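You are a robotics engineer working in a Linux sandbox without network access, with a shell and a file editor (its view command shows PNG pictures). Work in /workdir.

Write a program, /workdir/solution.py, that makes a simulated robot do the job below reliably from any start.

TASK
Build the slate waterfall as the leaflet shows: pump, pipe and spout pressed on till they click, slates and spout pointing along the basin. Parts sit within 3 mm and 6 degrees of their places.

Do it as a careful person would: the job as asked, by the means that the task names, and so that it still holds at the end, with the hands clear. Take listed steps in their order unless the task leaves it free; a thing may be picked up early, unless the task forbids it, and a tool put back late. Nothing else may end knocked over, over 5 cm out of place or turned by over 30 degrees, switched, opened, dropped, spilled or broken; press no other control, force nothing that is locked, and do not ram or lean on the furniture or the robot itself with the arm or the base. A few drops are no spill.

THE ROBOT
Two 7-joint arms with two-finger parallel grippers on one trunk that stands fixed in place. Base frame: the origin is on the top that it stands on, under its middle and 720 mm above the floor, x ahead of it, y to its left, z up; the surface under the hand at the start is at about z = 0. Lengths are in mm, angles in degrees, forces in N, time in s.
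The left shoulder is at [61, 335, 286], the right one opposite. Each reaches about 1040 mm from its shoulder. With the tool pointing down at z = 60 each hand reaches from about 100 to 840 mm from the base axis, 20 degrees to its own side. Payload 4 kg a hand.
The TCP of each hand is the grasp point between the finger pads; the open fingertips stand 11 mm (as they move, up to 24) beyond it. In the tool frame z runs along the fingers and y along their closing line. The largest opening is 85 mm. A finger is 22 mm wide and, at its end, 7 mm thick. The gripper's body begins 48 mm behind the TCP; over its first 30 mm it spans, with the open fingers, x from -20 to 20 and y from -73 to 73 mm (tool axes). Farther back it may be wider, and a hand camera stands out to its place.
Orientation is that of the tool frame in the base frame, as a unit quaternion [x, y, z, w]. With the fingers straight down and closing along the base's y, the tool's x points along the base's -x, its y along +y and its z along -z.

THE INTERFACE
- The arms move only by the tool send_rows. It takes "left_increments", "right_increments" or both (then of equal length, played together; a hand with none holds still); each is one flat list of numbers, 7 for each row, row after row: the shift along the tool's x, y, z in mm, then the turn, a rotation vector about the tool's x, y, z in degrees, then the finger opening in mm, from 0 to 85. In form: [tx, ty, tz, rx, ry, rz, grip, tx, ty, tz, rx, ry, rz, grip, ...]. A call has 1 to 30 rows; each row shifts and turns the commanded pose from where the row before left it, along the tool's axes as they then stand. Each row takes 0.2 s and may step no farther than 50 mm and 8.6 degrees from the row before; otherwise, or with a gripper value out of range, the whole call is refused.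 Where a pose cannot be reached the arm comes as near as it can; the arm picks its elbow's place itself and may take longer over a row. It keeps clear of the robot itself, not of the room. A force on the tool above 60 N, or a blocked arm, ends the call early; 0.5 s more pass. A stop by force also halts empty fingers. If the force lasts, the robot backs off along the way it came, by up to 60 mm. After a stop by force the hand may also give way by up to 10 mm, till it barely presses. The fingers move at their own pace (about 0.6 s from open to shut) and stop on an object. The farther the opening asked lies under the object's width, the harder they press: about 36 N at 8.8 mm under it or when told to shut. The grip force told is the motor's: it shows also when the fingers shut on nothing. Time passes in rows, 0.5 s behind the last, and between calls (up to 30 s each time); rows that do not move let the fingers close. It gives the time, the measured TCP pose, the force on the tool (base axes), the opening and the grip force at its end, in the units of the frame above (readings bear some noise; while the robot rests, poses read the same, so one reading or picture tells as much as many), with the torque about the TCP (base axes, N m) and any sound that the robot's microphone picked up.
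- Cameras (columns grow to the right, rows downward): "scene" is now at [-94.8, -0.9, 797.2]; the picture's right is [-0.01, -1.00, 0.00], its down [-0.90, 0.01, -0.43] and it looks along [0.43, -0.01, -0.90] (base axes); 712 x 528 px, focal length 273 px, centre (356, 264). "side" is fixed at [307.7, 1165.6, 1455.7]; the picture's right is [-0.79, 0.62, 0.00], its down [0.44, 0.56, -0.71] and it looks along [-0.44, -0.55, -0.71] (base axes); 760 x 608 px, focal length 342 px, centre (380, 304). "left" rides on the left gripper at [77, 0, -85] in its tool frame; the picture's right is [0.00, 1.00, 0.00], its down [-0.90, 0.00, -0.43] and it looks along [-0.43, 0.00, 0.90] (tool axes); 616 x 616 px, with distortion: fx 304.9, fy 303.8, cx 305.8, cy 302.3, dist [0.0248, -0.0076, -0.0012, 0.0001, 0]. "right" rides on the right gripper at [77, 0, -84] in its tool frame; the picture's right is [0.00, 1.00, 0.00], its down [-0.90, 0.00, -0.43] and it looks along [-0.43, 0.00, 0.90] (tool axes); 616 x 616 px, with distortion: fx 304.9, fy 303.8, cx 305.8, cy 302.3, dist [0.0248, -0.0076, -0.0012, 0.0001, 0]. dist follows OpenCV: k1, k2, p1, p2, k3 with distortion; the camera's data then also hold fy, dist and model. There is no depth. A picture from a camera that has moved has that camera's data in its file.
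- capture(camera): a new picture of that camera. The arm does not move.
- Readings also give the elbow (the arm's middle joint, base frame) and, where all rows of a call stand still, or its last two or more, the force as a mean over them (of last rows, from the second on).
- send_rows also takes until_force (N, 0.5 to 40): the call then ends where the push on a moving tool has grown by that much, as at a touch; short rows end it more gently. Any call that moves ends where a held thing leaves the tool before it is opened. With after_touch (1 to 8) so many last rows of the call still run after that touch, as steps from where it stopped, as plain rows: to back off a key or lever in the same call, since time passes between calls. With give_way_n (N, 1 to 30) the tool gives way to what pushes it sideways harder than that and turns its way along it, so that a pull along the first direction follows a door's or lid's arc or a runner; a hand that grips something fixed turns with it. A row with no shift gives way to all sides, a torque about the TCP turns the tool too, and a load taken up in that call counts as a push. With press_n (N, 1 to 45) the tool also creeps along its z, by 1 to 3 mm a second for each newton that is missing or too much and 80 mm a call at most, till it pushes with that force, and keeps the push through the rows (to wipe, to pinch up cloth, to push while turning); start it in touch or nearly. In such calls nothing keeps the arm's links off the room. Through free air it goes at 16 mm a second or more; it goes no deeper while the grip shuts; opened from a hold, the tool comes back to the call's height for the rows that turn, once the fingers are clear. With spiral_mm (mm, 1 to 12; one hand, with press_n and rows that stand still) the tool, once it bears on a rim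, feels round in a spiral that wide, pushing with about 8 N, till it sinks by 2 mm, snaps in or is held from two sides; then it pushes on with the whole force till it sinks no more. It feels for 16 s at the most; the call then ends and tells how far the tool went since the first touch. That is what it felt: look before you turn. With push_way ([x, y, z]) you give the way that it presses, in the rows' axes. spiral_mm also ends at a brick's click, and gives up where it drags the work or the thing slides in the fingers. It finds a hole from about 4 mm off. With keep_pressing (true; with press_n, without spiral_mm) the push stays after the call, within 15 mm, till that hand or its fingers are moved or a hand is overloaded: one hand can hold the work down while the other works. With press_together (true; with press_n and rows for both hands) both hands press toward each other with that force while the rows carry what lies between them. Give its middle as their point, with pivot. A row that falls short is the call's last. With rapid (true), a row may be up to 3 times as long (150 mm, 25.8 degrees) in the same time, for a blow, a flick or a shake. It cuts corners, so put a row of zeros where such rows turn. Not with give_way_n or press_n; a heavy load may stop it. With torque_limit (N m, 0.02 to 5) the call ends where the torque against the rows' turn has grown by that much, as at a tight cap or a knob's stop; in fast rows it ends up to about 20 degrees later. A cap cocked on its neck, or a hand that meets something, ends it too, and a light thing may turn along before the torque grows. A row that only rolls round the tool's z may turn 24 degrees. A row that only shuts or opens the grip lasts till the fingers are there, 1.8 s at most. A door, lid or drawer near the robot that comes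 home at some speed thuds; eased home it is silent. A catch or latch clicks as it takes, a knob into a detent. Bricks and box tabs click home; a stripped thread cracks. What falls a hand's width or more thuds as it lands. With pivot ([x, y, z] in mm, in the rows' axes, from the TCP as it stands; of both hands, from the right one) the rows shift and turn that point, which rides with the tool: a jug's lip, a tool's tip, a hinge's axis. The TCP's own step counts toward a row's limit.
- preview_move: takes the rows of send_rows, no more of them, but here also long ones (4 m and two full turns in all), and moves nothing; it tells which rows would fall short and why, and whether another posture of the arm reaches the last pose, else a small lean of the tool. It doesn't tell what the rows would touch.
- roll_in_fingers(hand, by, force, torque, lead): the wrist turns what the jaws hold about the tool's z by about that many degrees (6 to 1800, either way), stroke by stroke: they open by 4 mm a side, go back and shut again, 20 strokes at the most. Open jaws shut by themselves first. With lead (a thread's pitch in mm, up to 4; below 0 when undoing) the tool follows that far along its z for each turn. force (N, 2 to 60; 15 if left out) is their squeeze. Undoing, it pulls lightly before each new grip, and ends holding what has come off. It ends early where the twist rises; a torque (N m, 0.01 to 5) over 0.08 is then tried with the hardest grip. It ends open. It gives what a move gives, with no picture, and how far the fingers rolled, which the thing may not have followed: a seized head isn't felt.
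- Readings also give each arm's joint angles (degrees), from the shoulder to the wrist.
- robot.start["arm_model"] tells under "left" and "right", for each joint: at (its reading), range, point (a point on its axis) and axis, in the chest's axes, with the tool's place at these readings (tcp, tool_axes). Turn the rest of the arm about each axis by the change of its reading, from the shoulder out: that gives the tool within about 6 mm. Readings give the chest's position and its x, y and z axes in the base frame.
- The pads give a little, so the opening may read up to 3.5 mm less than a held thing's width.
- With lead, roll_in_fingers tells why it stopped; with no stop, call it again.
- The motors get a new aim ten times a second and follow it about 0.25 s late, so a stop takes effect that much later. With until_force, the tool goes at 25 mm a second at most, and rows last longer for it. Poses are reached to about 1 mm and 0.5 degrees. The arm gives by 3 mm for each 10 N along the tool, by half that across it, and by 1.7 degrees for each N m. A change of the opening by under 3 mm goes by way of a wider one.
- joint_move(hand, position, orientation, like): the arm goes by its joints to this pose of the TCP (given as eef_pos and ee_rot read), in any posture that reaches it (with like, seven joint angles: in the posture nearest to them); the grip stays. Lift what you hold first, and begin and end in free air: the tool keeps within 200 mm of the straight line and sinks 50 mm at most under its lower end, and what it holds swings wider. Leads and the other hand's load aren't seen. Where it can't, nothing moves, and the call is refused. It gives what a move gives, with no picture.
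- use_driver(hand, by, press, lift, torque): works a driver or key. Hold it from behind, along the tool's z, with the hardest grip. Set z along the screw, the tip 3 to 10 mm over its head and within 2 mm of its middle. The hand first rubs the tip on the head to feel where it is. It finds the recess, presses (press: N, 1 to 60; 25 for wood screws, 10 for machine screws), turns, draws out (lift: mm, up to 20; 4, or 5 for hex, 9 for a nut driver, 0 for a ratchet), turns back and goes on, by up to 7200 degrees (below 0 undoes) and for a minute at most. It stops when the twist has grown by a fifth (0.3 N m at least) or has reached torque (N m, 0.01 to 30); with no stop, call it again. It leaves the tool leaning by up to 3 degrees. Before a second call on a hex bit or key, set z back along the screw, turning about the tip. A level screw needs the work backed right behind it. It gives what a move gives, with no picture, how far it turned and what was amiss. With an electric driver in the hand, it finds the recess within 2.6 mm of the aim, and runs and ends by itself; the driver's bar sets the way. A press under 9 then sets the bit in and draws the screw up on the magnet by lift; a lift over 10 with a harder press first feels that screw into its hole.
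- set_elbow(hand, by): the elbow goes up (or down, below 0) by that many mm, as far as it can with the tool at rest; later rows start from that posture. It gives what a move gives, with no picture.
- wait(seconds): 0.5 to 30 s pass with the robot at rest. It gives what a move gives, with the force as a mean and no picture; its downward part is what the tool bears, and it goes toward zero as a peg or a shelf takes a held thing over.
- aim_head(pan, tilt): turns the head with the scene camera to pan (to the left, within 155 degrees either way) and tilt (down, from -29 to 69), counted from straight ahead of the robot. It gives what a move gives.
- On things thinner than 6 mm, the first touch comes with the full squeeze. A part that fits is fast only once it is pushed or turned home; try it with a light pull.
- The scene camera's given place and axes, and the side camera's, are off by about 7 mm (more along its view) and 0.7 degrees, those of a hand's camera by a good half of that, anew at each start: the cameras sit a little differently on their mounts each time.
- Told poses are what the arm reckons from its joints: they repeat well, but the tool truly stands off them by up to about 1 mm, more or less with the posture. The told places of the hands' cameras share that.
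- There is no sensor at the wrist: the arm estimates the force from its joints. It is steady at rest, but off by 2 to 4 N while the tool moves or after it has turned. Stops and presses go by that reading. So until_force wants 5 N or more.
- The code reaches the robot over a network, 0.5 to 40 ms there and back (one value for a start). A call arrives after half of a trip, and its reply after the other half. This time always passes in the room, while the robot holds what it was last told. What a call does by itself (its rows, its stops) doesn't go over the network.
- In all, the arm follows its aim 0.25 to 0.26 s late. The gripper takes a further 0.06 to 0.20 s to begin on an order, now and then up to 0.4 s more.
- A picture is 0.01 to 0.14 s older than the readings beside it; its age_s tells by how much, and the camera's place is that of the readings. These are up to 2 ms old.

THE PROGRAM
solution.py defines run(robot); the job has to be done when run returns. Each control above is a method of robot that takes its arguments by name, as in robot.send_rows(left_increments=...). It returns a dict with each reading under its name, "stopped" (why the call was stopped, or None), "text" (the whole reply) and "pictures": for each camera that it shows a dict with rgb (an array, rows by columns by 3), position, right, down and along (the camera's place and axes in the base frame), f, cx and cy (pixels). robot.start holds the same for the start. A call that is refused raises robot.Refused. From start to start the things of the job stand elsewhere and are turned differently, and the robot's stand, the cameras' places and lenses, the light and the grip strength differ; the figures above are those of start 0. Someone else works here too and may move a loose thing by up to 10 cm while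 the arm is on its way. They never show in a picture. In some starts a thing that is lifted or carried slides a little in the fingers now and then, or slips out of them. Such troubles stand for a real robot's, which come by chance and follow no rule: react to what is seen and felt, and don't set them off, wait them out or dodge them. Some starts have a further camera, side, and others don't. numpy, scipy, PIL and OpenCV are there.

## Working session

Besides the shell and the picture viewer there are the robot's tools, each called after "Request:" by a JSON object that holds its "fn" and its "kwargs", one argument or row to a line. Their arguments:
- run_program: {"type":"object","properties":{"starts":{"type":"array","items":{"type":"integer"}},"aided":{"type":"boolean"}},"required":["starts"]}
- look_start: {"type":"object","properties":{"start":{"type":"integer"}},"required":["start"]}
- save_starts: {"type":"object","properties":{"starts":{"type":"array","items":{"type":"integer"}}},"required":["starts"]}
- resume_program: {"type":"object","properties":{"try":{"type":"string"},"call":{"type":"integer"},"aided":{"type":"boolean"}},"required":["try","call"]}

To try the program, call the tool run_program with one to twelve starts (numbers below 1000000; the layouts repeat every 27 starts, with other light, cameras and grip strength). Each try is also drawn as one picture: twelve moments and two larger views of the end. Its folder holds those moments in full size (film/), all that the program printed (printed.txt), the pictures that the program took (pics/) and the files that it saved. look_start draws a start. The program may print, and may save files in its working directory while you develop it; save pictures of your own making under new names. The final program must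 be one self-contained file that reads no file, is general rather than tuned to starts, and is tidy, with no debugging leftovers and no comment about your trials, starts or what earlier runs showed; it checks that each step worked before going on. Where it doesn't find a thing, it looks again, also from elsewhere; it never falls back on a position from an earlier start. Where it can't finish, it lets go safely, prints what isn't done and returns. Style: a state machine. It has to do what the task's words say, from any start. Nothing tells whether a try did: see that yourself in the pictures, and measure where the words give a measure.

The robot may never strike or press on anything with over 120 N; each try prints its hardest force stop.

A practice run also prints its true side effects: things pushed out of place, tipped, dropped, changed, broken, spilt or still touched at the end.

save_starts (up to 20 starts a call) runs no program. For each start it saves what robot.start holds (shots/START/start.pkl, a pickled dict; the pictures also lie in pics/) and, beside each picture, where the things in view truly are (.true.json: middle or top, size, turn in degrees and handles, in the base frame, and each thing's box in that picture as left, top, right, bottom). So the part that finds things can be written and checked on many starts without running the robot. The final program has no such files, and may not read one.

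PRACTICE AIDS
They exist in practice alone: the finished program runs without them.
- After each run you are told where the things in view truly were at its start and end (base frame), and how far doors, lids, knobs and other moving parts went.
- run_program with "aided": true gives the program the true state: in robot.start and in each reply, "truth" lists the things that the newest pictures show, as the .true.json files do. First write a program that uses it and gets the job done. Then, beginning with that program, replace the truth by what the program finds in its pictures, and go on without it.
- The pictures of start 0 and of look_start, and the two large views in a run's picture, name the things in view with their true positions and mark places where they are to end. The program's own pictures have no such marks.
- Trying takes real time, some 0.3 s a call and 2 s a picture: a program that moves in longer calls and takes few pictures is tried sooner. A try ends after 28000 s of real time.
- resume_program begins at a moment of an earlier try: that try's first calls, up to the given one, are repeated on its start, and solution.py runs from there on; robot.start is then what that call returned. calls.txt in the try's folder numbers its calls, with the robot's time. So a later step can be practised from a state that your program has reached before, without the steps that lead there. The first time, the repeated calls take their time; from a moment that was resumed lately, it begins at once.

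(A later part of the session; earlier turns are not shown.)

```bash
cd /workdir && cat src/00_head.py src/10_geom.py src/20_shapes.py src/25_parts.py
```

```text
"""Builds the slate waterfall of the leaflet with a two-armed robot.

Lengths are in mm, angles in degrees, poses are 4 x 4 matrices in the robot's base frame.
"""
import itertools
import re
from dataclasses import dataclass, field
from functools import cached_property

import cv2
import numpy as np
from scipy import ndimage
from scipy.optimize import least_squares
from scipy.sparse.csgraph import dijkstra
from scipy.spatial import ConvexHull
from scipy.spatial.transform import Rotation

HANDS = ("left", "right")
X_AXIS, Y_AXIS, Z_AXIS = np.eye(3)


# ---------------------------------------------------------------- poses

def shift(x=0.0, y=0.0, z=0.0):
    pose = np.eye(4)
    pose[:3, 3] = x, y, z
    return pose


def turn(axis, degrees):
    pose = np.eye(4)
    pose[:3, :3] = cv2.Rodrigues(unit(axis) * np.radians(degrees))[0]
    return pose


def twist(step):
    """The pose made of a shift and a rotation vector (degrees), six numbers in all."""
    pose = shift(*step[:3])
    pose[:3, :3] = cv2.Rodrigues(np.radians(np.asarray(step[3:6], float)))[0]
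    return pose


def turn_vector(pose):
    return np.degrees(Rotation.from_matrix(pose[:3, :3]).as_rotvec())


def inverse(pose):
    return np.linalg.inv(pose)


def carry(pose, points):
    return np.asarray(points, float) @ pose[:3, :3].T + pose[:3, 3]


def unit(vector):
    vector = np.asarray(vector, float)
    return vector / np.maximum(np.linalg.norm(vector, axis=-1, keepdims=True), 1e-12)


def length(vector):
    return np.linalg.norm(vector, axis=-1)


def angle_between(a, b):
    return float(np.degrees(np.arccos(np.clip(unit(a) @ unit(b), -1, 1))))


def heading(vector):
    return float(np.degrees(np.arctan2(vector[1], vector[0])))


def wrap(degrees, period=360.0):
    return (degrees + period / 2) % period - period / 2


def gap(a, b):
    """Distance and angle between two poses."""
    return float(length(a[:3, 3] - b[:3, 3])), float(length(turn_vector(inverse(a) @ b)))


def between(a, b, share):
    pose = a @ twist(np.r_[0, 0, 0, turn_vector(inverse(a) @ b) * share])
    pose[:3, 3] = a[:3, 3] + share * (b[:3, 3] - a[:3, 3])
    return pose


def swing(a, b):
    """The shortest turn that takes direction a to direction b."""
    axis = np.cross(a, b)
    return turn(axis, angle_between(a, b)) if length(axis) > 1e-9 else np.eye(4)


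def about(point, rotation):
    return shift(*point) @ rotation @ shift(*-np.asarray(point, float))


def tilt(pose):
    return angle_between(pose[:3, 2], Z_AXIS)


def levelled(pose, pivot=(0, 0, 0)):
    return about(carry(pose, pivot), swing(pose[:3, 2], Z_AXIS)) @ pose


TOOL_DOWN = np.diag([-1.0, 1.0, -1.0, 1.0])


# ---------------------------------------------------------------- shapes

def ring(radius, z, x=0.0, y=0.0, sides=32):
    angles = np.linspace(0, 2 * np.pi, sides, endpoint=False)
    return np.c_[x + radius * np.cos(angles), y + radius * np.sin(angles), np.full(sides, float(z))]


def oblong(x0, x1, y0, y1, z):
    return np.array([(x0, y0, z), (x1, y0, z), (x1, y1, z), (x0, y1, z)], float)


def block(x0, x1, y0, y1, z0, z1, bevel=0.0):
    insets = bevel * (1 - np.eye(3))
    return np.array([corner for dx, dy, dz in insets
                     for corner in itertools.product((x0 + dx, x1 - dx), (y0 + dy, y1 - dy), (z0 + dz, z1 - dz))])


def lathe(*profile):
    return np.vstack([ring(radius, z) for radius, z in profile])


def rod(start, end, radius):
    span = np.subtract(end, start)
    return carry(shift(*start) @ swing(Z_AXIS, span), lathe((radius, 0), (radius, length(span))))


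def sphere_points(count):
    z, angle = np.linspace(-1, 1, count + 2)[1:-1], np.arange(count) * np.pi * (3 - np.sqrt(5))
    return np.c_[np.sqrt(1 - z * z) * np.cos(angle), np.sqrt(1 - z * z) * np.sin(angle), z]


SIGHT_LINES = sphere_points(240)
OUTLINE, CREASE, MARK = range(3)


class Shape:
    """Convex solids with holes and dark marks, and the points along their edges that a camera can see.

    Each edge point lies between two faces. It is on the outline where just one of them faces the camera;
    creases and the borders of marks also show where both do. `sharp` tells which points are worth measuring.
    """

    def __init__(self, solids, holes=(), marks=(), spacing=2.0, creases_above=np.inf, sharp=lambda x, y, z: z == z):
        self.solids = [(np.asarray(corners, float), colour) for corners, colour in solids]
        self.colours = np.array([colour for _, colour in solids])
        self.corners = np.vstack([corners for corners, _ in self.solids])
        self.middle = (self.corners.min(axis=0) + self.corners.max(axis=0)) / 2
        self.radius = float(length(self.corners - self.middle).max())
        hulls = [ConvexHull(corners) for corners, _ in self.solids]
        self.planes = [np.unique(hull.equations.round(5), axis=0) for hull in hulls]
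        edges = [edge for index, hull in enumerate(hulls) for edge in self.hull_edges(hull, index, creases_above)]
        for loop, face, kind in [(loop, face, OUTLINE) for loop, face in holes] + [(m, Z_AXIS, MARK) for m in marks]:
            for a, b in zip(loop, np.roll(loop, -1, axis=0)):
                inward = unit(np.cross(Z_AXIS, b - a))
                edges.append((a, b, face, face if kind == MARK else inward, inward, kind, 0))
        rows = []
        for a, b, first, second, outward, kind, solid in edges:
            count = max(1, round(length(b - a) / spacing))
            rows += [(*(a + (b - a) * (i + 0.5) / count), *unit(b - a), *first, *second, *outward, kind, solid,
                      length(b - a) / count) for i in range(count)]
        rows = np.array(rows)
        buried = np.zeros(len(rows), bool)
        for index, planes in enumerate(self.planes):
            depth = (rows[:, :3] @ planes[:, :3].T + planes[:, 3]).max(axis=1)
            buried |= (depth < 0.05) & (rows[:, 16] != index) & (rows[:, 15] != MARK)
        rows = rows[~buried]
        self.points, self.tangents, self.first, self.second, self.outward = np.split(rows[:, :15], 5, axis=1)
        self.kinds, self.solid_of, self.spans = rows[:, 15].astype(int), rows[:, 16].astype(int), rows[:, 17]
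        self.sharp = sharp(*self.points.T)

    @staticmethod
    def hull_edges(hull, index, creases_above):
        normals = hull.equations[:, :3]
        for face, neighbours in enumerate(hull.neighbors):
            for opposite, other in enumerate(neighbours):
                bend = normals[face] @ normals[other]
                if other > face and bend < 1 - 1e-6:
                    a, b = hull.points[np.delete(hull.simplices[face], opposite)]
                    kind = CREASE if bend < 0.5 and min(a[2], b[2]) > creases_above else OUTLINE
                    yield a, b, normals[face], normals[other], unit(normals[face] + normals[other]), kind, index

    def hides(self, points, eye, grown=0.0, colours=None):
        """Which of the points (in the shape's frame) the solids, or those of the points' colours, hide from the eye."""
        hidden = np.zeros(len(points), bool)
        for planes, colour in zip(self.planes, self.colours):
            here = points @ planes[:, :3].T + planes[:, 3] - grown
            there = planes[:, :3] @ eye + planes[:, 3] - grown
            crossing = here / np.where(np.abs(here - there) < 1e-9, 1e-9, here - there)
            enters = np.where(here > 0, np.where(there > 0, 2.0, crossing), 0.0).max(axis=1)
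            leaves = np.where((here <= 0) & (there > 0), crossing, 1.0).min(axis=1)
            hidden |= (enters < leaves) & (True if colours is None else colours == colour)
        return hidden

    def seen_from(self, eye):
        """Indices of the edge points that show from the eye, and which of them are on the outline."""
        sight = eye - self.points
        first, second = (np.sum(sight * normals, axis=1) > 0 for normals in (self.first, self.second))
        index = np.flatnonzero((first != second) | (first & (self.kinds != OUTLINE)))
        index = index[~self.hides(self.points[index], eye, -0.05)]
        return index, (first != second)[index]

    @cached_property
    def outlines(self):
        """For each of SIGHT_LINES: points spread over the outline, the directions out of it, and their solids."""
        indices, directions = [], []
        for sight in SIGHT_LINES:
            eye = self.middle + 300 * sight
            index, outline = self.seen_from(eye)
            index = index[outline]
            across = np.cross(self.tangents[index], unit(eye - self.points[index]))
            across *= np.sign(np.sum(across * self.outward[index], axis=1))[:, None]
            open_ = ~self.hides(2 * (self.points[index] + 3 * unit(across)) - eye, eye, 0, self.colours[self.solid_of[index]])
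            reach = np.cumsum(self.spans[index] * length(across) * open_)
            chosen = np.searchsorted(reach, (np.arange(40) + 0.5) / 40 * reach[-1])
            indices.append(index[chosen])
            directions.append(unit(across[chosen]))
        return self.points[indices], np.array(directions), self.solid_of[indices]


# ---------------------------------------------------------------- the kit

@dataclass(eq=False)
class Grip:
    tool: np.ndarray            # the tool's pose in the part's frame
    width: float
    cost: float
    fits: bool                  # whether the part can be fitted with it, not merely moved


@dataclass(eq=False)
class Part:
    name: str
    shape: Shape
    boxes: list                 # lowest and highest corners of the boxes that enclose it
    seat: np.ndarray = None     # its place in the basin's frame
    entry: float = 0.0          # the height over its seat at which it meets what guides it
    grips: list = field(default_factory=list)
    twins: tuple = (np.eye(4),)  # the turns about its upright axis that leave it looking the same
    sides: tuple = ()           # the directions, other than down, of the faces that it can rest on
    clicks: bool = False
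    pose: np.ndarray = None     # where it was last seen
    fitted: bool = False
    setbacks: int = 0

    @property
    def round(self):
        return len(self.twins) > 4

    @property
    def middle(self):
        return carry(self.pose, self.shape.middle)

    @property
    def threads(self):
        """Whether it goes over the top of the pipe."""
        return self.seat[2, 3] + self.entry == PIPE_TOP

    def obstacles(self):
        return [(self.pose, low, high) for low, high in self.boxes]

    def balls(self):
        """Balls over the surface of its boxes."""
        balls = []
        for low, high in self.boxes:
            spans = [np.linspace(a + 2, b - 2, int((b - a) / 18) + 2) for a, b in zip(low, high)]
            balls += grid(*spans, 2.5)
        return np.array(balls)

    def nearest_twin(self, pose, wanted):
        """The pose that looks like the given one and is turned most nearly as the wanted one."""
        if self.round:
            return pose @ turn(Z_AXIS, heading(pose[:3, :3].T @ wanted[:3, 0]))
        return min((pose @ twin for twin in self.twins), key=lambda twin: gap(twin, wanted)[1])

    def misplacement(self, pose, wanted):
        """How far its middle is from where the wanted pose puts it, and by what angle it is turned from that."""
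        middle = shift(*self.shape.middle)
        return gap(self.nearest_twin(pose, wanted) @ middle, wanted @ middle)


def grid(xs, ys, zs, radius):
    return [(x, y, z, radius) for x in xs for y in ys for z in zs]


def spins(count):
    return tuple(turn(Z_AXIS, 360 * i / count) for i in range(count))


def grips(point, width, depths, headings=(0,), cost=0.0, fitting_lean=60, most_lean=170):
    """Grips that lean about their closing line, with the fingertips beyond the point by one of the depths."""
    return [Grip(shift(*point) @ turn(Z_AXIS, angle) @ turn(Y_AXIS, lean) @ TOOL_DOWN @ shift(z=depth - fingertip(width)),
                 width, cost + min((lean / 30) ** 2, 3) + 1.5 * rank, abs(lean) <= fitting_lean)
            for angle in headings for lean in range(-most_lean, most_lean + 1, 10) for rank, depth in enumerate(depths)]


PIPE_X, PIPE_Y = -55.0, 18.0
FLOOR, LEDGE, PLINTH, PIPE_TOP = 8.0, 48.0, 71.0, 165.0
POT_HOLES = ((-58.0, -40.0), (62.0, -40.0))


def make_basin():
    walls = [((-98, 66.5, 0), (98, 73, 56)), ((-98, -73, 0), (98, -66.5, 56)), ((96.5, -68, 0), (103, 68, 56)),
             ((-103, -68, 0), (-96.5, 68, 56)), ((-97, -67, 0), (97, 67, FLOOR - 0.2))]
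    ledges = [((-103, 61, 0), (103, 73, LEDGE)), ((-103, -73, 0), (103, -61, LEDGE)),
              ((91, -73, 0), (103, 73, LEDGE)), ((-103, -73, 0), (-91, 73, LEDGE))]
    pockets = [(-84.7, -78.7, -6.5, 42.5), (-31.3, -24.6, -6.5, 42.5), (0.6, 6.6, -6.5, 42.5), (-84.7, -24.6, -6.5, 0.3),
               (-84.7, -24.6, 35.7, 42.5), (-24.6, 6.6, -6.5, -0.6), (-24.6, 6.6, 36.6, 42.5)]
    solids = [(block(*np.ravel(wall, "F")), "basin") for wall in walls]
    solids += [(block(*bar, FLOOR, 16), "slate") for bar in pockets]
    shape = Shape(solids, spacing=3.5, creases_above=50, sharp=lambda x, y, z: (z > 55.5) | ((abs(x) < 90) & (abs(y) < 60)))
    return Part("basin", shape, walls + ledges + [((-85, -7, 0), (7, 43, 16))])


def make_pump():
    shape = Shape([(block(-23, 23, -17, 17, 0, 28, bevel=1.2), "pump"), (lathe((4, 28), (4, 38), (3.3, 40.4)), "pump")])
    holds = (grips((0, 0, 20), 34, (8, 5)) + grips((0, 0, 14), 34, (4,), fitting_lean=-1)
             + grips((0, 0, 14), 46, (4,), (90,), 0.5, fitting_lean=-1))
    return Part("pump", shape, [((-23, -17, 0), (23, 17, 28)), ((-4, -4, 28), (4, 4, 40))], shift(PIPE_X, PIPE_Y, FLOOR),
                8, holds, spins(2), (X_AXIS, -X_AXIS, Y_AXIS, -Y_AXIS), clicks=True)


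def make_filter():
    shape = Shape([(block(-12, 12, -18, 18, -17, 17), "filter")], creases_above=-99)
    holds = (grips((0, 0, 7), 36, (10, 6)) + grips((0, 0, 0), 36, (6, 0), fitting_lean=-1, most_lean=90)
             + grips((0, 0, 0), 24, (4,), (90,), fitting_lean=-1, most_lean=90))
    return Part("filter block", shape, [((-12, -18, -17), (12, 18, 17))], shift(-12, PIPE_Y, FLOOR + 17), 8, holds, spins(2))


def make_pipe():
    shape = Shape([(lathe((7, 0), (7, 129)), "pipe")], marks=[ring(4.4, 129)])
    return Part("pipe", shape, [((-7, -7, 0), (7, 7, 129))], shift(PIPE_X, PIPE_Y, FLOOR + 28), 12.5,
                grips((0, 0, 100), 14, (17, 2, -3), fitting_lean=80, most_lean=80), spins(24), clicks=True)


def make_grate():
    slots = [(x, -40) for x in range(-29, 35, 9)] + [(x, y) for x in range(45, 91, 9) for y in (0, 24, 48)]
    marks = [oblong(x - 2, x + 2, y - 9, y + 9, 5) for x, y in slots] + [ring(8.5, 23, PIPE_X, PIPE_Y)]
    holes = [(ring(16.5, z, x, y), face) for x, y in POT_HOLES for z, face in ((5, Z_AXIS), (0, -Z_AXIS))]
    boxes = [((-96, -66, 0), (96, 66, 5)), ((-72, 1, 5), (38, 35, 23))]
    shape = Shape([(block(*np.ravel(box, "F")), "grate") for box in boxes], holes, marks, spacing=4.5)
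    return Part("grate", shape, boxes, shift(z=LEDGE), PIPE_TOP - LEDGE,
                grips((-4, PIPE_Y, 17), 34, (9.5, 6, 2), most_lean=60))


def make_slate(name, outline, width, thickness, wedge_end, level):
    top = np.c_[outline, np.full(len(outline), thickness)]
    bend = (12 + wedge_end) / 2
    wedge = [(12, -1.3), (bend, -4.4), (wedge_end, -5.3), (wedge_end, 5.3), (bend, 4.4), (12, 1.3)]
    marks = [ring(7.9, thickness), np.c_[wedge, np.full(6, thickness)]]
    shape = Shape([(np.vstack([top, top * [1, 1, 0]]), "slate")], marks=marks, creases_above=1)
    point = (shape.middle[0] - 3, 0, thickness / 2 + 1)
    return Part(name, shape, [(shape.corners.min(axis=0), shape.corners.max(axis=0))], shift(PIPE_X, PIPE_Y, level),
                PIPE_TOP - level, grips(point, width, (7.5, 4, 0)) + grips(point, width, (5, -1), (180,), fitting_lean=-1),
                sides=(-X_AXIS,))


def make_spout():
    shape = Shape([(lathe((11, 0), (11, 26), (9, 28)), "brass"), (rod((0, 0, 20.3), (28, 0, 20.3), 4.1), "brass"),
                   (rod((26.4, 0, 21.8), (36.2, 0, 12.8), 4.1), "brass")], spacing=1.5)
    holds = (grips((0, 0, 16), 22, (11, 5), (0, 180)) + grips((0, 0, 16), 22, (8,), (-25, 25, 155, 205), 1, most_lean=60)
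             + grips((14, 0, 15), 50, (1,), (-90, 90), 1, fitting_lean=-1))
    return Part("spout", shape, [((-11, -11, 0), (11, 11, 28)), ((11, -4, 10), (39, 4, 25))],
                shift(PIPE_X, PIPE_Y, PIPE_TOP - 12), 12, holds, sides=(Y_AXIS, -Y_AXIS), clicks=True)


def make_fern(name, hole):
    fronds = np.vstack([ring(radius, z, sides=8) for radius, z in ((8, 50), (16, 72), (7, 91))])
    shape = Shape([(lathe((12.3, 0), (16.2, 25.5)), "pot"), (lathe((19.4, 25.5), (19.4, 40)), "pot"), (fronds, "leaf")],
                  marks=[ring(17, 40)], sharp=lambda x, y, z: z < 41)
    return Part(name, shape, [((-14, -14, 0), (14, 14, 25)), ((-18, -18, 25), (18, 18, 92))], shift(*hole, 27), 26,
                grips((0, 0, 33), 39, (7,), most_lean=70), spins(24))


def make_kit():
    """The parts in the order of the leaflet."""
    long_outline = [(-21.4, 8), (-20.7, -11), (-11.5, -26), (43, -27.2), (79.3, -26.3), (106.3, -10.5), (108.6, 4),
                    (87.8, 23.8), (48, 27.2), (-9.7, 26.3)]
    medium_outline = [(-21.5, 8), (-20.5, -11.5), (-10.7, -22.5), (29, -24), (57.8, -23.8), (74.3, -11), (77, 3),
                      (59.3, 19.8), (32, 23.3), (-10.5, 22.7)]
    short_outline = [(-22.6, 8.7), (-20.3, -11), (-11.1, -20), (12, -20.8), (30.9, -20.3), (41.4, -8.7), (44.4, 4),
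                     (35.4, 17), (20.4, 21.3), (-9.9, 20.2)]
    return [make_pump(), make_filter(), make_pipe(), make_grate(),
            make_slate("long slate", long_outline, 56, 20, 106.8, PLINTH),
            make_slate("medium slate", medium_outline, 50, 22, 74, PLINTH + 20),
            make_slate("short slate", short_outline, 44, 22, 41.3, PLINTH + 42),
            make_spout(), make_fern("first fern", POT_HOLES[0]), make_fern("second fern", POT_HOLES[1])]


# The board's frame has its origin in the middle of its top, x toward the pot rack and y toward the wall.
BOARD = ((-425, -140, -10), (425, 140, 0))
SUPPORTS = (BOARD,
            ((-465, -430, -60), (465, 375, -10)),        # bench
            ((351, -90, 0), (399, 50, 22)),              # pot rack
            ((282, 82, 0), (294, 94, 13)),               # peg
            ((-2000, -330, -700), (-465, 380, 152)),     # counter beside the bench
            ((468, -1000, -60), (2000, 380, 30)))        # table beside the bench
SURROUNDINGS = (((-535, 70, 560), (370, 380, 660)),      # shelf overhead
                ((-2000, 370, -700), (2000, 600, 2000)),  # wall
                ((-2000, -330, 150), (-530, 380, 220)),  # what stands on the counter
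                ((700, -200, 30), (2000, 380, 250)))     # what stands on the table
LEAFLET_ZONE = (shift(0, 156, -10) @ turn(X_AXIS, -30), (-465, 0, 0), (465, 200, 310))

# In the base frame: the robot's trunk, and all that lies outside its own space while the room is not yet known.
TRUNK = (np.eye(4), (-110, -55, 0), (55, 55, 900))
UNKNOWN_ROOM = [(np.eye(4), low, high) for low, high in (
    ((150, -900, -100), (900, 900, 150)), ((370, -900, 560), (900, 900, 900)),
    ((230, 410, 520), (900, 900, 900)), ((230, -900, 520), (900, -410, 900)))]


def furniture(board):
    return [(board, *box) for box in SUPPORTS + SURROUNDINGS] + [(board @ LEAFLET_ZONE[0], *LEAFLET_ZONE[1:])]
```

```bash
cd /workdir && cat src/30_camera.py src/35_fit.py src/37_find.py
```

```text
# ---------------------------------------------------------------- pictures

# Colours relative to the board's, as log(red / green), log(green / blue) and log(green): mean and spread.
PALETTE = (("board", (0.00, 0.01, -0.1), (0.03, 0.05, 0.35)),
           ("bench", (0.035, -0.08, -0.6), (0.03, 0.045, 0.42)),
           ("rack", (0.17, 0.16, -0.4), (0.045, 0.06, 0.35)),
           ("table", (0.49, 0.50, -0.85), (0.05, 0.17, 0.35)),
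           ("basin", (-0.14, -0.19, 0.0), (0.035, 0.06, 0.35)),
           ("basin", (-0.09, -0.10, -0.35), (0.025, 0.06, 0.3)),
           ("grate", (-0.26, -0.24, -0.8), (0.03, 0.05, 0.5)),
           ("slate", (-0.235, -0.37, -0.45), (0.035, 0.045, 0.35)),
           ("slate", (-0.21, -0.31, -1.2), (0.05, 0.09, 0.5)),
           ("pump", (-0.17, -0.32, -1.2), (0.04, 0.06, 0.4)),
           ("pump", (-0.07, -0.13, -2.0), (0.08, 0.15, 0.42)),
           ("filter", (-0.80, -0.70, -0.5), (0.15, 0.15, 0.6)),
           ("brass", (0.03, 0.32, 0.0), (0.06, 0.11, 0.3)),
           ("brass", (0.12, 0.52, -0.4), (0.05, 0.13, 0.45)),
           ("brass", (0.25, 0.95, -0.8), (0.08, 0.3, 0.5)),
           ("pot", (0.44, 0.15, -0.9), (0.09, 0.09, 0.5)),
           ("pot", (0.18, 0.02, -1.2), (0.05, 0.07, 0.4)),
           ("pipe", (0.60, 0.75, -1.2), (0.07, 0.25, 0.5)),
           ("pipe", (0.47, 0.38, -0.6), (0.1, 0.17, 0.45)),
           ("leaf", (-0.50, 0.75, -0.8), (0.17, 0.4, 0.7)))
LOOK_ALIKES = {"slate": (("pump", 0.7), ("grate", 0.3)), "pump": (("slate", 0.6), ("grate", 0.2)),
               "grate": (("pump", 0.6), ("slate", 0.5))}
TO_TONES = np.array([[1, 0, 0], [-1, 1, 1], [0, -1, 0]], np.float32)


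class Mount:
    """How a camera truly sits relative to its told place, and how it renders the board's colour."""

    def __init__(self):
        self.error = np.eye(4)
        self.white = None
        self.calibrated = False


class View:
    """One picture with its camera."""

    def __init__(self, picture, mount):
        self.rgb = np.asarray(picture["rgb"], np.uint8)
        self.height, self.width = self.rgb.shape[:2]
        self.mount = mount
        self.told = shift(*picture["position"])
        axes = np.array([picture["right"], picture["down"], picture["along"]], float).T
        self.told[:3, :3] = Rotation.from_matrix(axes).as_matrix()
        self.focal = np.array([picture["f"], picture.get("fy", picture["f"])], float)
        self.centre = np.array([picture["cx"], picture["cy"]], float)
        self.distortion = np.array(picture.get("dist", np.zeros(5)), float)
        self.blocked = np.zeros(self.rgb.shape[:2], np.uint8)
        self.shares = None

    def log_colours(self):
        return np.log(cv2.GaussianBlur(self.rgb.astype(np.float32), (0, 0), 0.7) + 4)

    def share(self, colour):
        """For each pixel, how likely it is to show that colour, from 0 to 255."""
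        if self.shares is None:
            logs = self.log_colours()
            tones = np.moveaxis((logs - self.mount.white.astype(np.float32)) @ TO_TONES, -1, 0).copy()
            red, green, blue = np.moveaxis(1.5 * np.exp(-2 * logs), -1, 0)
            grain, likelihood = (red + green, green + blue, green), {}
            for name, means, spreads in PALETTE:
                variances = [noise + spread ** 2 for noise, spread in zip(grain, spreads)]
                distance = sum((tone - mean) ** 2 / variance for tone, mean, variance in zip(tones, means, variances))
                density = (1 + distance / 10) ** -6.5 / np.sqrt(variances[0] * variances[1] * variances[2])
                likelihood[name] = likelihood.get(name, 0) + density
            total = sum(likelihood.values()) + 0.02
            likelihood = {name: density + sum(part * likelihood[other] for other, part in LOOK_ALIKES.get(name, ()))
                          for name, density in likelihood.items()}
            self.shares = {name: (255 * density / total).astype(np.uint8) for name, density in likelihood.items()}
        return self.shares[colour]

    def cover(self, corners, border=2):
        """Marks the part of the picture that a convex body in front of everything else takes up."""
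        local = carry(inverse(self.pose), corners)
        if local[:, 2].min() > 0:
            outline = cv2.convexHull(self.pixels(local).round().astype(np.int32))
            cv2.fillConvexPoly(self.blocked, outline, 1)
            cv2.polylines(self.blocked, [outline], True, 1, 2 * border + 1)

    @property
    def pose(self):
        return self.told @ self.mount.error

    @property
    def eye(self):
        return self.pose[:3, 3]

    def pixels(self, local):
        flat = np.clip(local[..., :2] / np.maximum(local[..., 2:], 1.0), -20, 20)
        x, y = np.moveaxis(np.clip(flat, -1.5, 1.5), -1, 0)
        k1, k2, p1, p2, k3 = self.distortion
        r2 = np.minimum(x * x + y * y, 2.5)
        radial = 1 + r2 * (k1 + r2 * (k2 + r2 * k3))
        skew = np.stack([2 * p1 * x * y + p2 * (r2 + 2 * x * x), p1 * (r2 + 2 * y * y) + 2 * p2 * x * y], axis=-1)
        return (flat * radial[..., None] + skew) * self.focal + self.centre

    def project(self, points):
        return self.pixels(carry(inverse(self.pose), points))

    def rays(self, pixels):
        flat = (np.asarray(pixels, float).reshape(-1, 1, 2) - self.centre) / self.focal
        flat = cv2.undistortPoints(flat, np.eye(3), self.distortion)[:, 0]
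        return unit(np.c_[flat, np.ones(len(flat))] @ self.pose[:3, :3].T)

    def on_level(self, pixels, z):
        rays = self.rays(pixels)
        return self.eye + rays * ((z - self.eye[2]) / np.minimum(rays[:, 2:], -1e-3))

    def shows(self, pixels, border=3):
        column, row = np.moveaxis(np.round(pixels).astype(int), -1, 0)
        inside = (column >= border) & (column < self.width - border) & (row >= border) & (row < self.height - border)
        return inside & (self.blocked[row.clip(0, self.height - 1), column.clip(0, self.width - 1)] == 0)


def sample(image, pixels):
    pixels = pixels.astype(np.float32)
    return cv2.remap(image, pixels[..., 0], pixels[..., 1], cv2.INTER_LINEAR, borderMode=cv2.BORDER_REPLICATE)


# ---------------------------------------------------------------- fitting shapes to pictures

@dataclass
class Matches:
    """Edge points of a shape in one picture, each with the picture's edge nearest to it."""
    local: np.ndarray           # the points in the camera's frame
    slope: np.ndarray           # pixels that a point moves across its edge for each mm along the camera's axes
    offset: np.ndarray          # pixels from the point to the picture's edge
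    quality: np.ndarray
    weight: np.ndarray

    def trust(self, tolerance):
        return self.weight * self.quality * np.clip(1 - (self.offset / tolerance) ** 2, 0, 1) ** 2

    def jacobian(self, frame):
        """Change of the points' places with a small twist of the shape in a frame (given in the camera's)."""
        slope, points = self.slope @ frame[:3, :3], carry(inverse(frame), self.local)
        return np.c_[slope, np.radians(np.cross(points, slope))]


@dataclass(order=True)
class Fit:
    score: float                # the share of the expected edges that the pictures show
    pose: np.ndarray = field(compare=False)


FREE, LEVEL = (30,) * 6, (30, 30, 30, 0.01, 0.01, 30)


def match_edges(shape, pose, view, reach, others=()):
    """Looks for the shape's edges within `reach` pixels of where the pose puts them."""
    relative = inverse(view.pose) @ pose
    index, outline = shape.seen_from(inverse(relative)[:3, 3])
    local = carry(relative, shape.points[index])
    colours = shape.colours[shape.solid_of[index]]
    keep = view.shows(view.pixels(local)) & (local[:, 2] > 25) & shape.sharp[index]
    for other, other_pose in others:
        into = inverse(other_pose) @ view.pose
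        keep[keep] = ~other.hides(carry(into, local[keep]), into[:3, 3], 0.7)
    if keep.sum() < 3:
        return None
    index, outline, local, colours = index[keep], outline[keep], local[keep], colours[keep]
    pixels = view.pixels(local)
    motion = np.stack([view.pixels(local + 0.1 * axis) - pixels for axis in np.eye(3)], axis=-1) / 0.1
    along = np.einsum("nij,nj->ni", motion, shape.tangents[index] @ relative[:3, :3].T)
    across = unit(along[:, ::-1] * [1, -1])
    across *= np.sign(np.einsum("ni,nij,nj->n", across, motion, shape.outward[index] @ relative[:3, :3].T))[:, None]

    steps = np.arange(-reach - 3, reach + 3.1, 0.5)
    spots = pixels[:, None] + steps[:, None] * across[:, None]
    profile = np.mean([sample(view.rgb, spots + side * unit(along)[:, None]) for side in (-1.2, 0, 1.2)], axis=0)
    change = ndimage.gaussian_filter1d(profile, 1.4, axis=1, order=1) * 2
    steep = length(change)
    contrast = length(change / (ndimage.uniform_filter1d(profile, 7, axis=1) + 20))
    quality = contrast ** 2 / (contrast ** 2 + 0.05 ** 2)
    share = np.zeros_like(steep)
    for colour in set(colours):
        share[colours == colour] = sample(view.share(colour), spots[colours == colour]) / 255
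    inside, outside = np.roll(share, 4, axis=1), np.roll(share, -5, axis=1)
    own = np.clip(2.5 * np.maximum(inside, np.roll(share, 6, axis=1)), 0, 1)
    quality *= 0.35 + 0.65 * own
    merit = quality * np.sqrt(contrast) * (1 - 0.6 * outside * outline[:, None]) * np.exp(-(steps / reach) ** 2)
    merit *= (steep >= np.roll(steep, 1, axis=1)) & (steep > np.roll(steep, -1, axis=1)) & (np.abs(steps) <= reach)
    rows, best = np.arange(len(index)), merit.argmax(axis=1)
    before, peak, after = (steep[rows, best + k] for k in (-1, 0, 1))
    offset = steps[best] + 0.25 * np.clip((after - before) / np.maximum(2 * peak - before - after, 1e-6), -1, 1)
    return Matches(local, np.einsum("ni,nij->nj", across, motion), offset, quality[rows, best] * (merit[rows, best] > 0),
                   shape.spans[index] * length(along))


def fit_edges(shape, pose, views, reaches=(6, 4, 3, 2, 2), others=(), frame=None, spread=FREE, expected=None):
    """Moves the pose till the shape's edges lie on those of the pictures.

    It is held to the expected pose (or the given one) by `spread`: mm along and degrees about the frame's axes.
    """
    frame = shift(*carry(pose, shape.middle)) if frame is None else frame
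    expected = pose if expected is None else expected
    stiffness = np.diag(np.asarray(spread, float) ** -2.0)
    for reach in (*reaches, None):
        found = [(view, match_edges(shape, pose, view, reach or 2, others)) for view in views]
        found = [(view, matches) for view, matches in found if matches is not None]
        if reach is None or not found:
            extent = sum(matches.weight.sum() for _, matches in found)
            return Fit(float(sum(matches.trust(2.5).sum() for _, matches in found) / max(extent, 60)), pose)
        jacobian = np.vstack([matches.jacobian(inverse(view.pose) @ frame) for view, matches in found])
        offset = np.concatenate([matches.offset for _, matches in found])
        weight = np.concatenate([matches.weight * matches.quality for _, matches in found])
        drift = inverse(frame) @ pose @ inverse(expected) @ frame
        step = robust_step(jacobian, offset, weight, reach, stiffness, np.r_[drift[:3, 3], turn_vector(drift)])
        pose = frame @ twist(step) @ inverse(frame) @ pose


def robust_step(jacobian, offset, weight, reach, stiffness, drift):
    """The step that best explains the offsets, with stray ones left out."""
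    step = np.zeros(len(drift))
    for scale in np.geomspace(reach, max(0.5, reach / 5), 5):
        trust = 0.015 * weight / (1 + ((offset - jacobian @ step) / scale) ** 2) ** 1.5
        step = np.linalg.solve(jacobian.T * trust @ jacobian + stiffness, jacobian.T @ (trust * offset) - stiffness @ drift)
    return step


def calibrate(mount, shape, views, poses):
    """Sets the mount so that the poses at which single views show a level shape agree. Gives that pose and the misfit."""
    points = shape.points[shape.sharp][::5]
    seen = [view.project(carry(pose, points)) for view, pose in zip(views, poses)]
    shown = [view.shows(pixels) for view, pixels in zip(views, seen)]

    def misfit(unknowns):
        mount.error = twist(unknowns[4:])
        moved = carry(levelled(poses[0]) @ shift(*unknowns[:3]) @ turn(Z_AXIS, unknowns[3]), points)
        offsets = [(view.project(moved) - pixels)[mask].ravel() / np.sqrt(mask.sum())
                   for view, pixels, mask in zip(views, seen, shown)]
        return np.concatenate([*offsets, unknowns[4:] / [15, 15, 30, 2, 2, 2]])

    unknowns = least_squares(misfit, np.zeros(10)).x
    return levelled(poses[0]) @ shift(*unknowns[:3]) @ turn(Z_AXIS, unknowns[3]), length(misfit(unknowns)) / len(views) ** 0.5


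# ---------------------------------------------------------------- finding things

GROUND_STEP = 5
UPRIGHT_TURNS = spins(36)
ANY_TURNS = tuple(spin @ swing(up, Z_AXIS) for up in sphere_points(40) for spin in spins(10))


def find_board(view):
    """The board's pose, but for a half turn, from a picture of the whole bench; and how plainly it shows."""
    step, half = 5.0, 170
    origin = view.on_level(view.centre, 0)[0]
    xs, ys = np.meshgrid(*[np.arange(-half, half + 1) * step] * 2)
    pixels = view.project(origin + np.stack([xs, ys, 0 * xs], axis=-1))
    light = cv2.GaussianBlur(sample(view.log_colours() @ np.float32([0, 2.5, -1.5]), pixels), (0, 0), 1.3)
    light[~view.shows(pixels)] = np.nan
    best = 0.0, None
    for angle in np.arange(-90, 90, 1.5):
        turned = cv2.warpAffine(light, cv2.getRotationMatrix2D((half, half), angle, 1), light.shape, borderValue=np.nan)
        slopes = np.nan_to_num(np.gradient(turned))
        squares = slopes * slopes
        along_y, along_x = np.tanh(slopes / 0.08) * (squares / (squares.sum(axis=0) + 1e-6)) ** 2
        for level in range(-170, 171, 10):
            scale = view.eye[2] / (view.eye[2] - level)
            a, b = (round(size * scale / step) for size in BOARD[1][:2])
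            sides, ends = cv2.blur(along_y, (2 * a + 1, 1))[:, a:-a], cv2.blur(along_x, (1, 2 * b + 1))[b:-b]
            scores = (sides[:-2 * b] - sides[2 * b:]) / 3 + (ends[:, :-2 * a] - ends[:, 2 * a:]) / 6
            _, score, _, (column, row) = cv2.minMaxLoc(scores)
            if score > best[0]:
                middle = origin + carry(turn(Z_AXIS, angle), step * np.array([column + a - half, row + b - half, 0]))
                best = score, shift(*(view.eye + (middle - view.eye) / scale)) @ turn(Z_AXIS, angle)
    return best[1], best[0]


def board_colour(views, board):
    """How the pictures render the bare board: the yellower half of its top, with stray colours left out."""
    spots = carry(board, np.array(grid(range(-400, 341, 10), range(-120, 121, 10), (0,), 0))[:, :3])
    logs = []
    for view in views:
        pixels = view.project(spots)
        logs.append(sample(view.log_colours(), pixels[None])[0][view.shows(pixels)])
    logs = np.vstack(logs)
    tones = (logs @ TO_TONES)[:, :2]
    chosen = tones.sum(axis=1) >= np.median(tones.sum(axis=1))
    for _ in range(3):
        distance = length(tones - np.median(tones[chosen], axis=0))
        chosen = distance <= max(0.07, distance.min())
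    return np.median(logs[chosen], axis=0)


def likely_spots(shape, views, ground, count):
    """The points of the ground (a grid) over which the pictures show a patch of the shape's colour and size."""
    points = ground + Z_AXIS * np.ptp(shape.corners[:, 2]) / 2
    colours = set(shape.colours) - {"slate"} or {"slate"}
    total, weight = 0.0, 1e-7
    for view in views:
        pixels = view.project(points)
        nearness = view.shows(pixels) / length(points - view.eye) ** 2
        total += nearness * sample(np.max([view.share(colour) for colour in colours], axis=0), pixels) / 255
        weight += nearness
    size = np.median(np.ptp(shape.corners, axis=0)) / GROUND_STEP
    patch = ndimage.gaussian_filter(total / weight, size / 3) - 0.7 * ndimage.gaussian_filter(total / weight, size)
    peaks = (patch == ndimage.maximum_filter(patch, int(size) + 5)) & (patch > 0.04)
    return ground[peaks][np.argsort(-patch[peaks])[:count]]


class Silhouettes:
    """Compares many poses of a shape at once with the patches of its colours in the pictures."""

    def __init__(self, shape, views):
        self.shape, self.views, self.maps = shape, views, []
        colours, self.layers = np.unique(shape.colours, return_inverse=True)
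        self.centres = np.array([corners.mean(axis=0) for corners, _ in shape.solids])
        for view in views:
            maps = np.array([cv2.GaussianBlur(np.minimum(view.share(colour) / np.float32(190), 1), (0, 0), 1.0)
                             for colour in colours])
            maps[:, view.blocked > 0] = maps[:, [0, -1]] = maps[:, :, [0, -1]] = np.nan
            self.maps.append(maps)

    def outline(self, view, poses):
        eyes = np.einsum("nji,nj->ni", poses[:, :3, :3], view.eye - poses[:, :3, 3])
        sights = ((eyes - self.shape.middle) @ SIGHT_LINES.T).argmax(axis=1)
        return [table[sights] for table in self.shape.outlines]

    @staticmethod
    def pixels(view, poses, points):
        """Rows and columns of points given in the shape's frame, a set of them for each pose."""
        relative = inverse(view.pose) @ poses
        local = points.reshape(len(poses), -1, 3) @ relative[:, :3, :3].transpose(0, 2, 1) + relative[:, None, :3, 3]
        pixels = view.pixels(local.reshape(points.shape)).round().astype(int)
        return pixels[..., 1].clip(0, view.height - 1), pixels[..., 0].clip(0, view.width - 1)

    def score(self, poses):
        """How well the shape's colours fill its outline, and nothing beyond it."""
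        total = np.zeros(len(poses))
        for view, maps in zip(self.views, self.maps):
            points, across, solids = self.outline(view, poses)
            probes = np.stack([points - 2 * across, (points + self.centres[solids]) / 2, points + 3 * across], axis=1)
            shares = maps[(self.layers[solids][:, None], *self.pixels(view, poses, probes))]
            total += np.nan_to_num(shares, nan=0.3).mean(axis=2) @ [0.5, 0.5, -1]
        return total / len(self.views)

    def improve(self, poses, reach, ground, level):
        """Draws the outlines toward the borders of the patches within reach (mm), and the shape toward the ground."""
        steps, lever = np.linspace(-reach, reach, 8), self.shape.radius
        stiffness = np.tile(np.diag([0.3, 0.3, 0.3, 1e9 if level else 0.3, 1e9 if level else 0.3, 0.3]), (len(poses), 1, 1))
        up = np.c_[poses[:, 2, :3], np.zeros((len(poses), 3))][..., None]
        lowest = (poses[:, 2, :3] @ self.shape.corners.T).min(axis=1) + poses[:, 2, 3]
        stiffness += 0.5 * up @ up.transpose(0, 2, 1)
        pull = 0.5 * up * (ground - lowest)[:, None, None]
        for view, maps in zip(self.views, self.maps):
            points, across, solids = self.outline(view, poses)
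            probes = points[:, :, None] + steps[:, None] * across[:, :, None]
            shares = maps[(self.layers[solids][..., None], *self.pixels(view, poses, probes))]
            drops = np.nan_to_num(-np.diff(shares)).clip(0, 1) ** 2
            jacobian = np.concatenate([across, np.cross(points - self.shape.middle, across) / lever], axis=2)
            stiffness += jacobian.transpose(0, 2, 1) @ (jacobian * drops.sum(axis=2, keepdims=True))
            pull += jacobian.transpose(0, 2, 1) @ (drops @ (steps[1:] + steps[:-1])[:, None] / 2)
        step = np.linalg.solve(stiffness, pull)[..., 0]
        return poses @ placed(Rotation.from_rotvec(step[:, 3:] / lever).as_matrix(), self.shape.middle,
                              self.shape.middle + step[:, :3])


def placed(rotations, point, targets):
    """Poses with these rotations that put the point at the targets."""
    poses = np.tile(np.eye(4), (len(rotations), 1, 1))
    poses[:, :3, :3], poses[:, :3, 3] = rotations, targets - rotations @ point
    return poses


def search_poses(silhouettes, spot, level):
    """Likely poses of a shape that rests near the spot, the best first."""
    shape, eye = silhouettes.shape, silhouettes.views[0].eye
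    rotations = np.array(UPRIGHT_TURNS if level else UPRIGHT_TURNS + ANY_TURNS)[:, :3, :3]
    sight = spot + Z_AXIS * np.ptp(shape.corners[:, 2]) / 2 - eye
    heights = spot[2] + (rotations[:, 2] @ (shape.middle - shape.corners).T).max(axis=1)
    poses = placed(rotations, shape.middle, eye + sight * (heights[:, None] - eye[2]) / sight[2])
    for reach, survivors in zip(np.geomspace(10 + shape.radius / 4, 4, 9), (400, 150, 90, 60, 40, 30, 30, 30, 30)):
        poses = silhouettes.improve(poses, reach, spot[2], level)
        poses = poses[np.argsort(-silhouettes.score(poses))[:survivors]]
    return poses


def identify(part, views, spot, others, level=False):
    """The best fit of the part near the spot; its score also tells how well the part's colours fill it."""
    def fit_from(pose):
        fit = fit_edges(shape, pose, views, others=others, spread=LEVEL if level else FREE)
        fit.score *= np.sqrt(np.clip(silhouettes.score(fit.pose[None])[0], 0, 1))
        return fit

    shape = part.shape
    views = sorted((view for view in views if view.shows(view.project(spot + 15 * Z_AXIS), 12)),
                   key=lambda view: length(view.eye - spot))[:3]
    if not views:
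        return Fit(0.0, shift(*spot))
    silhouettes = Silhouettes(shape, views)
    poses = search_poses(silhouettes, spot, level)
    distinct = []
    for pose in poses[silhouettes.score(poses) > 0.35]:
        if all(part.misplacement(pose, other)[1] > 20 for other in distinct):
            distinct.append(pose)
    best = max(map(fit_from, distinct[:3]), default=Fit(0.0, shift(*spot)))
    if best.score < 0.2:
        return best
    flips = [about(shape.middle, turn(axis, 180)) for axis in ([Z_AXIS] if level else np.eye(3))]
    return max(best, *(fit_from(best.pose @ flip) for flip in flips))
```

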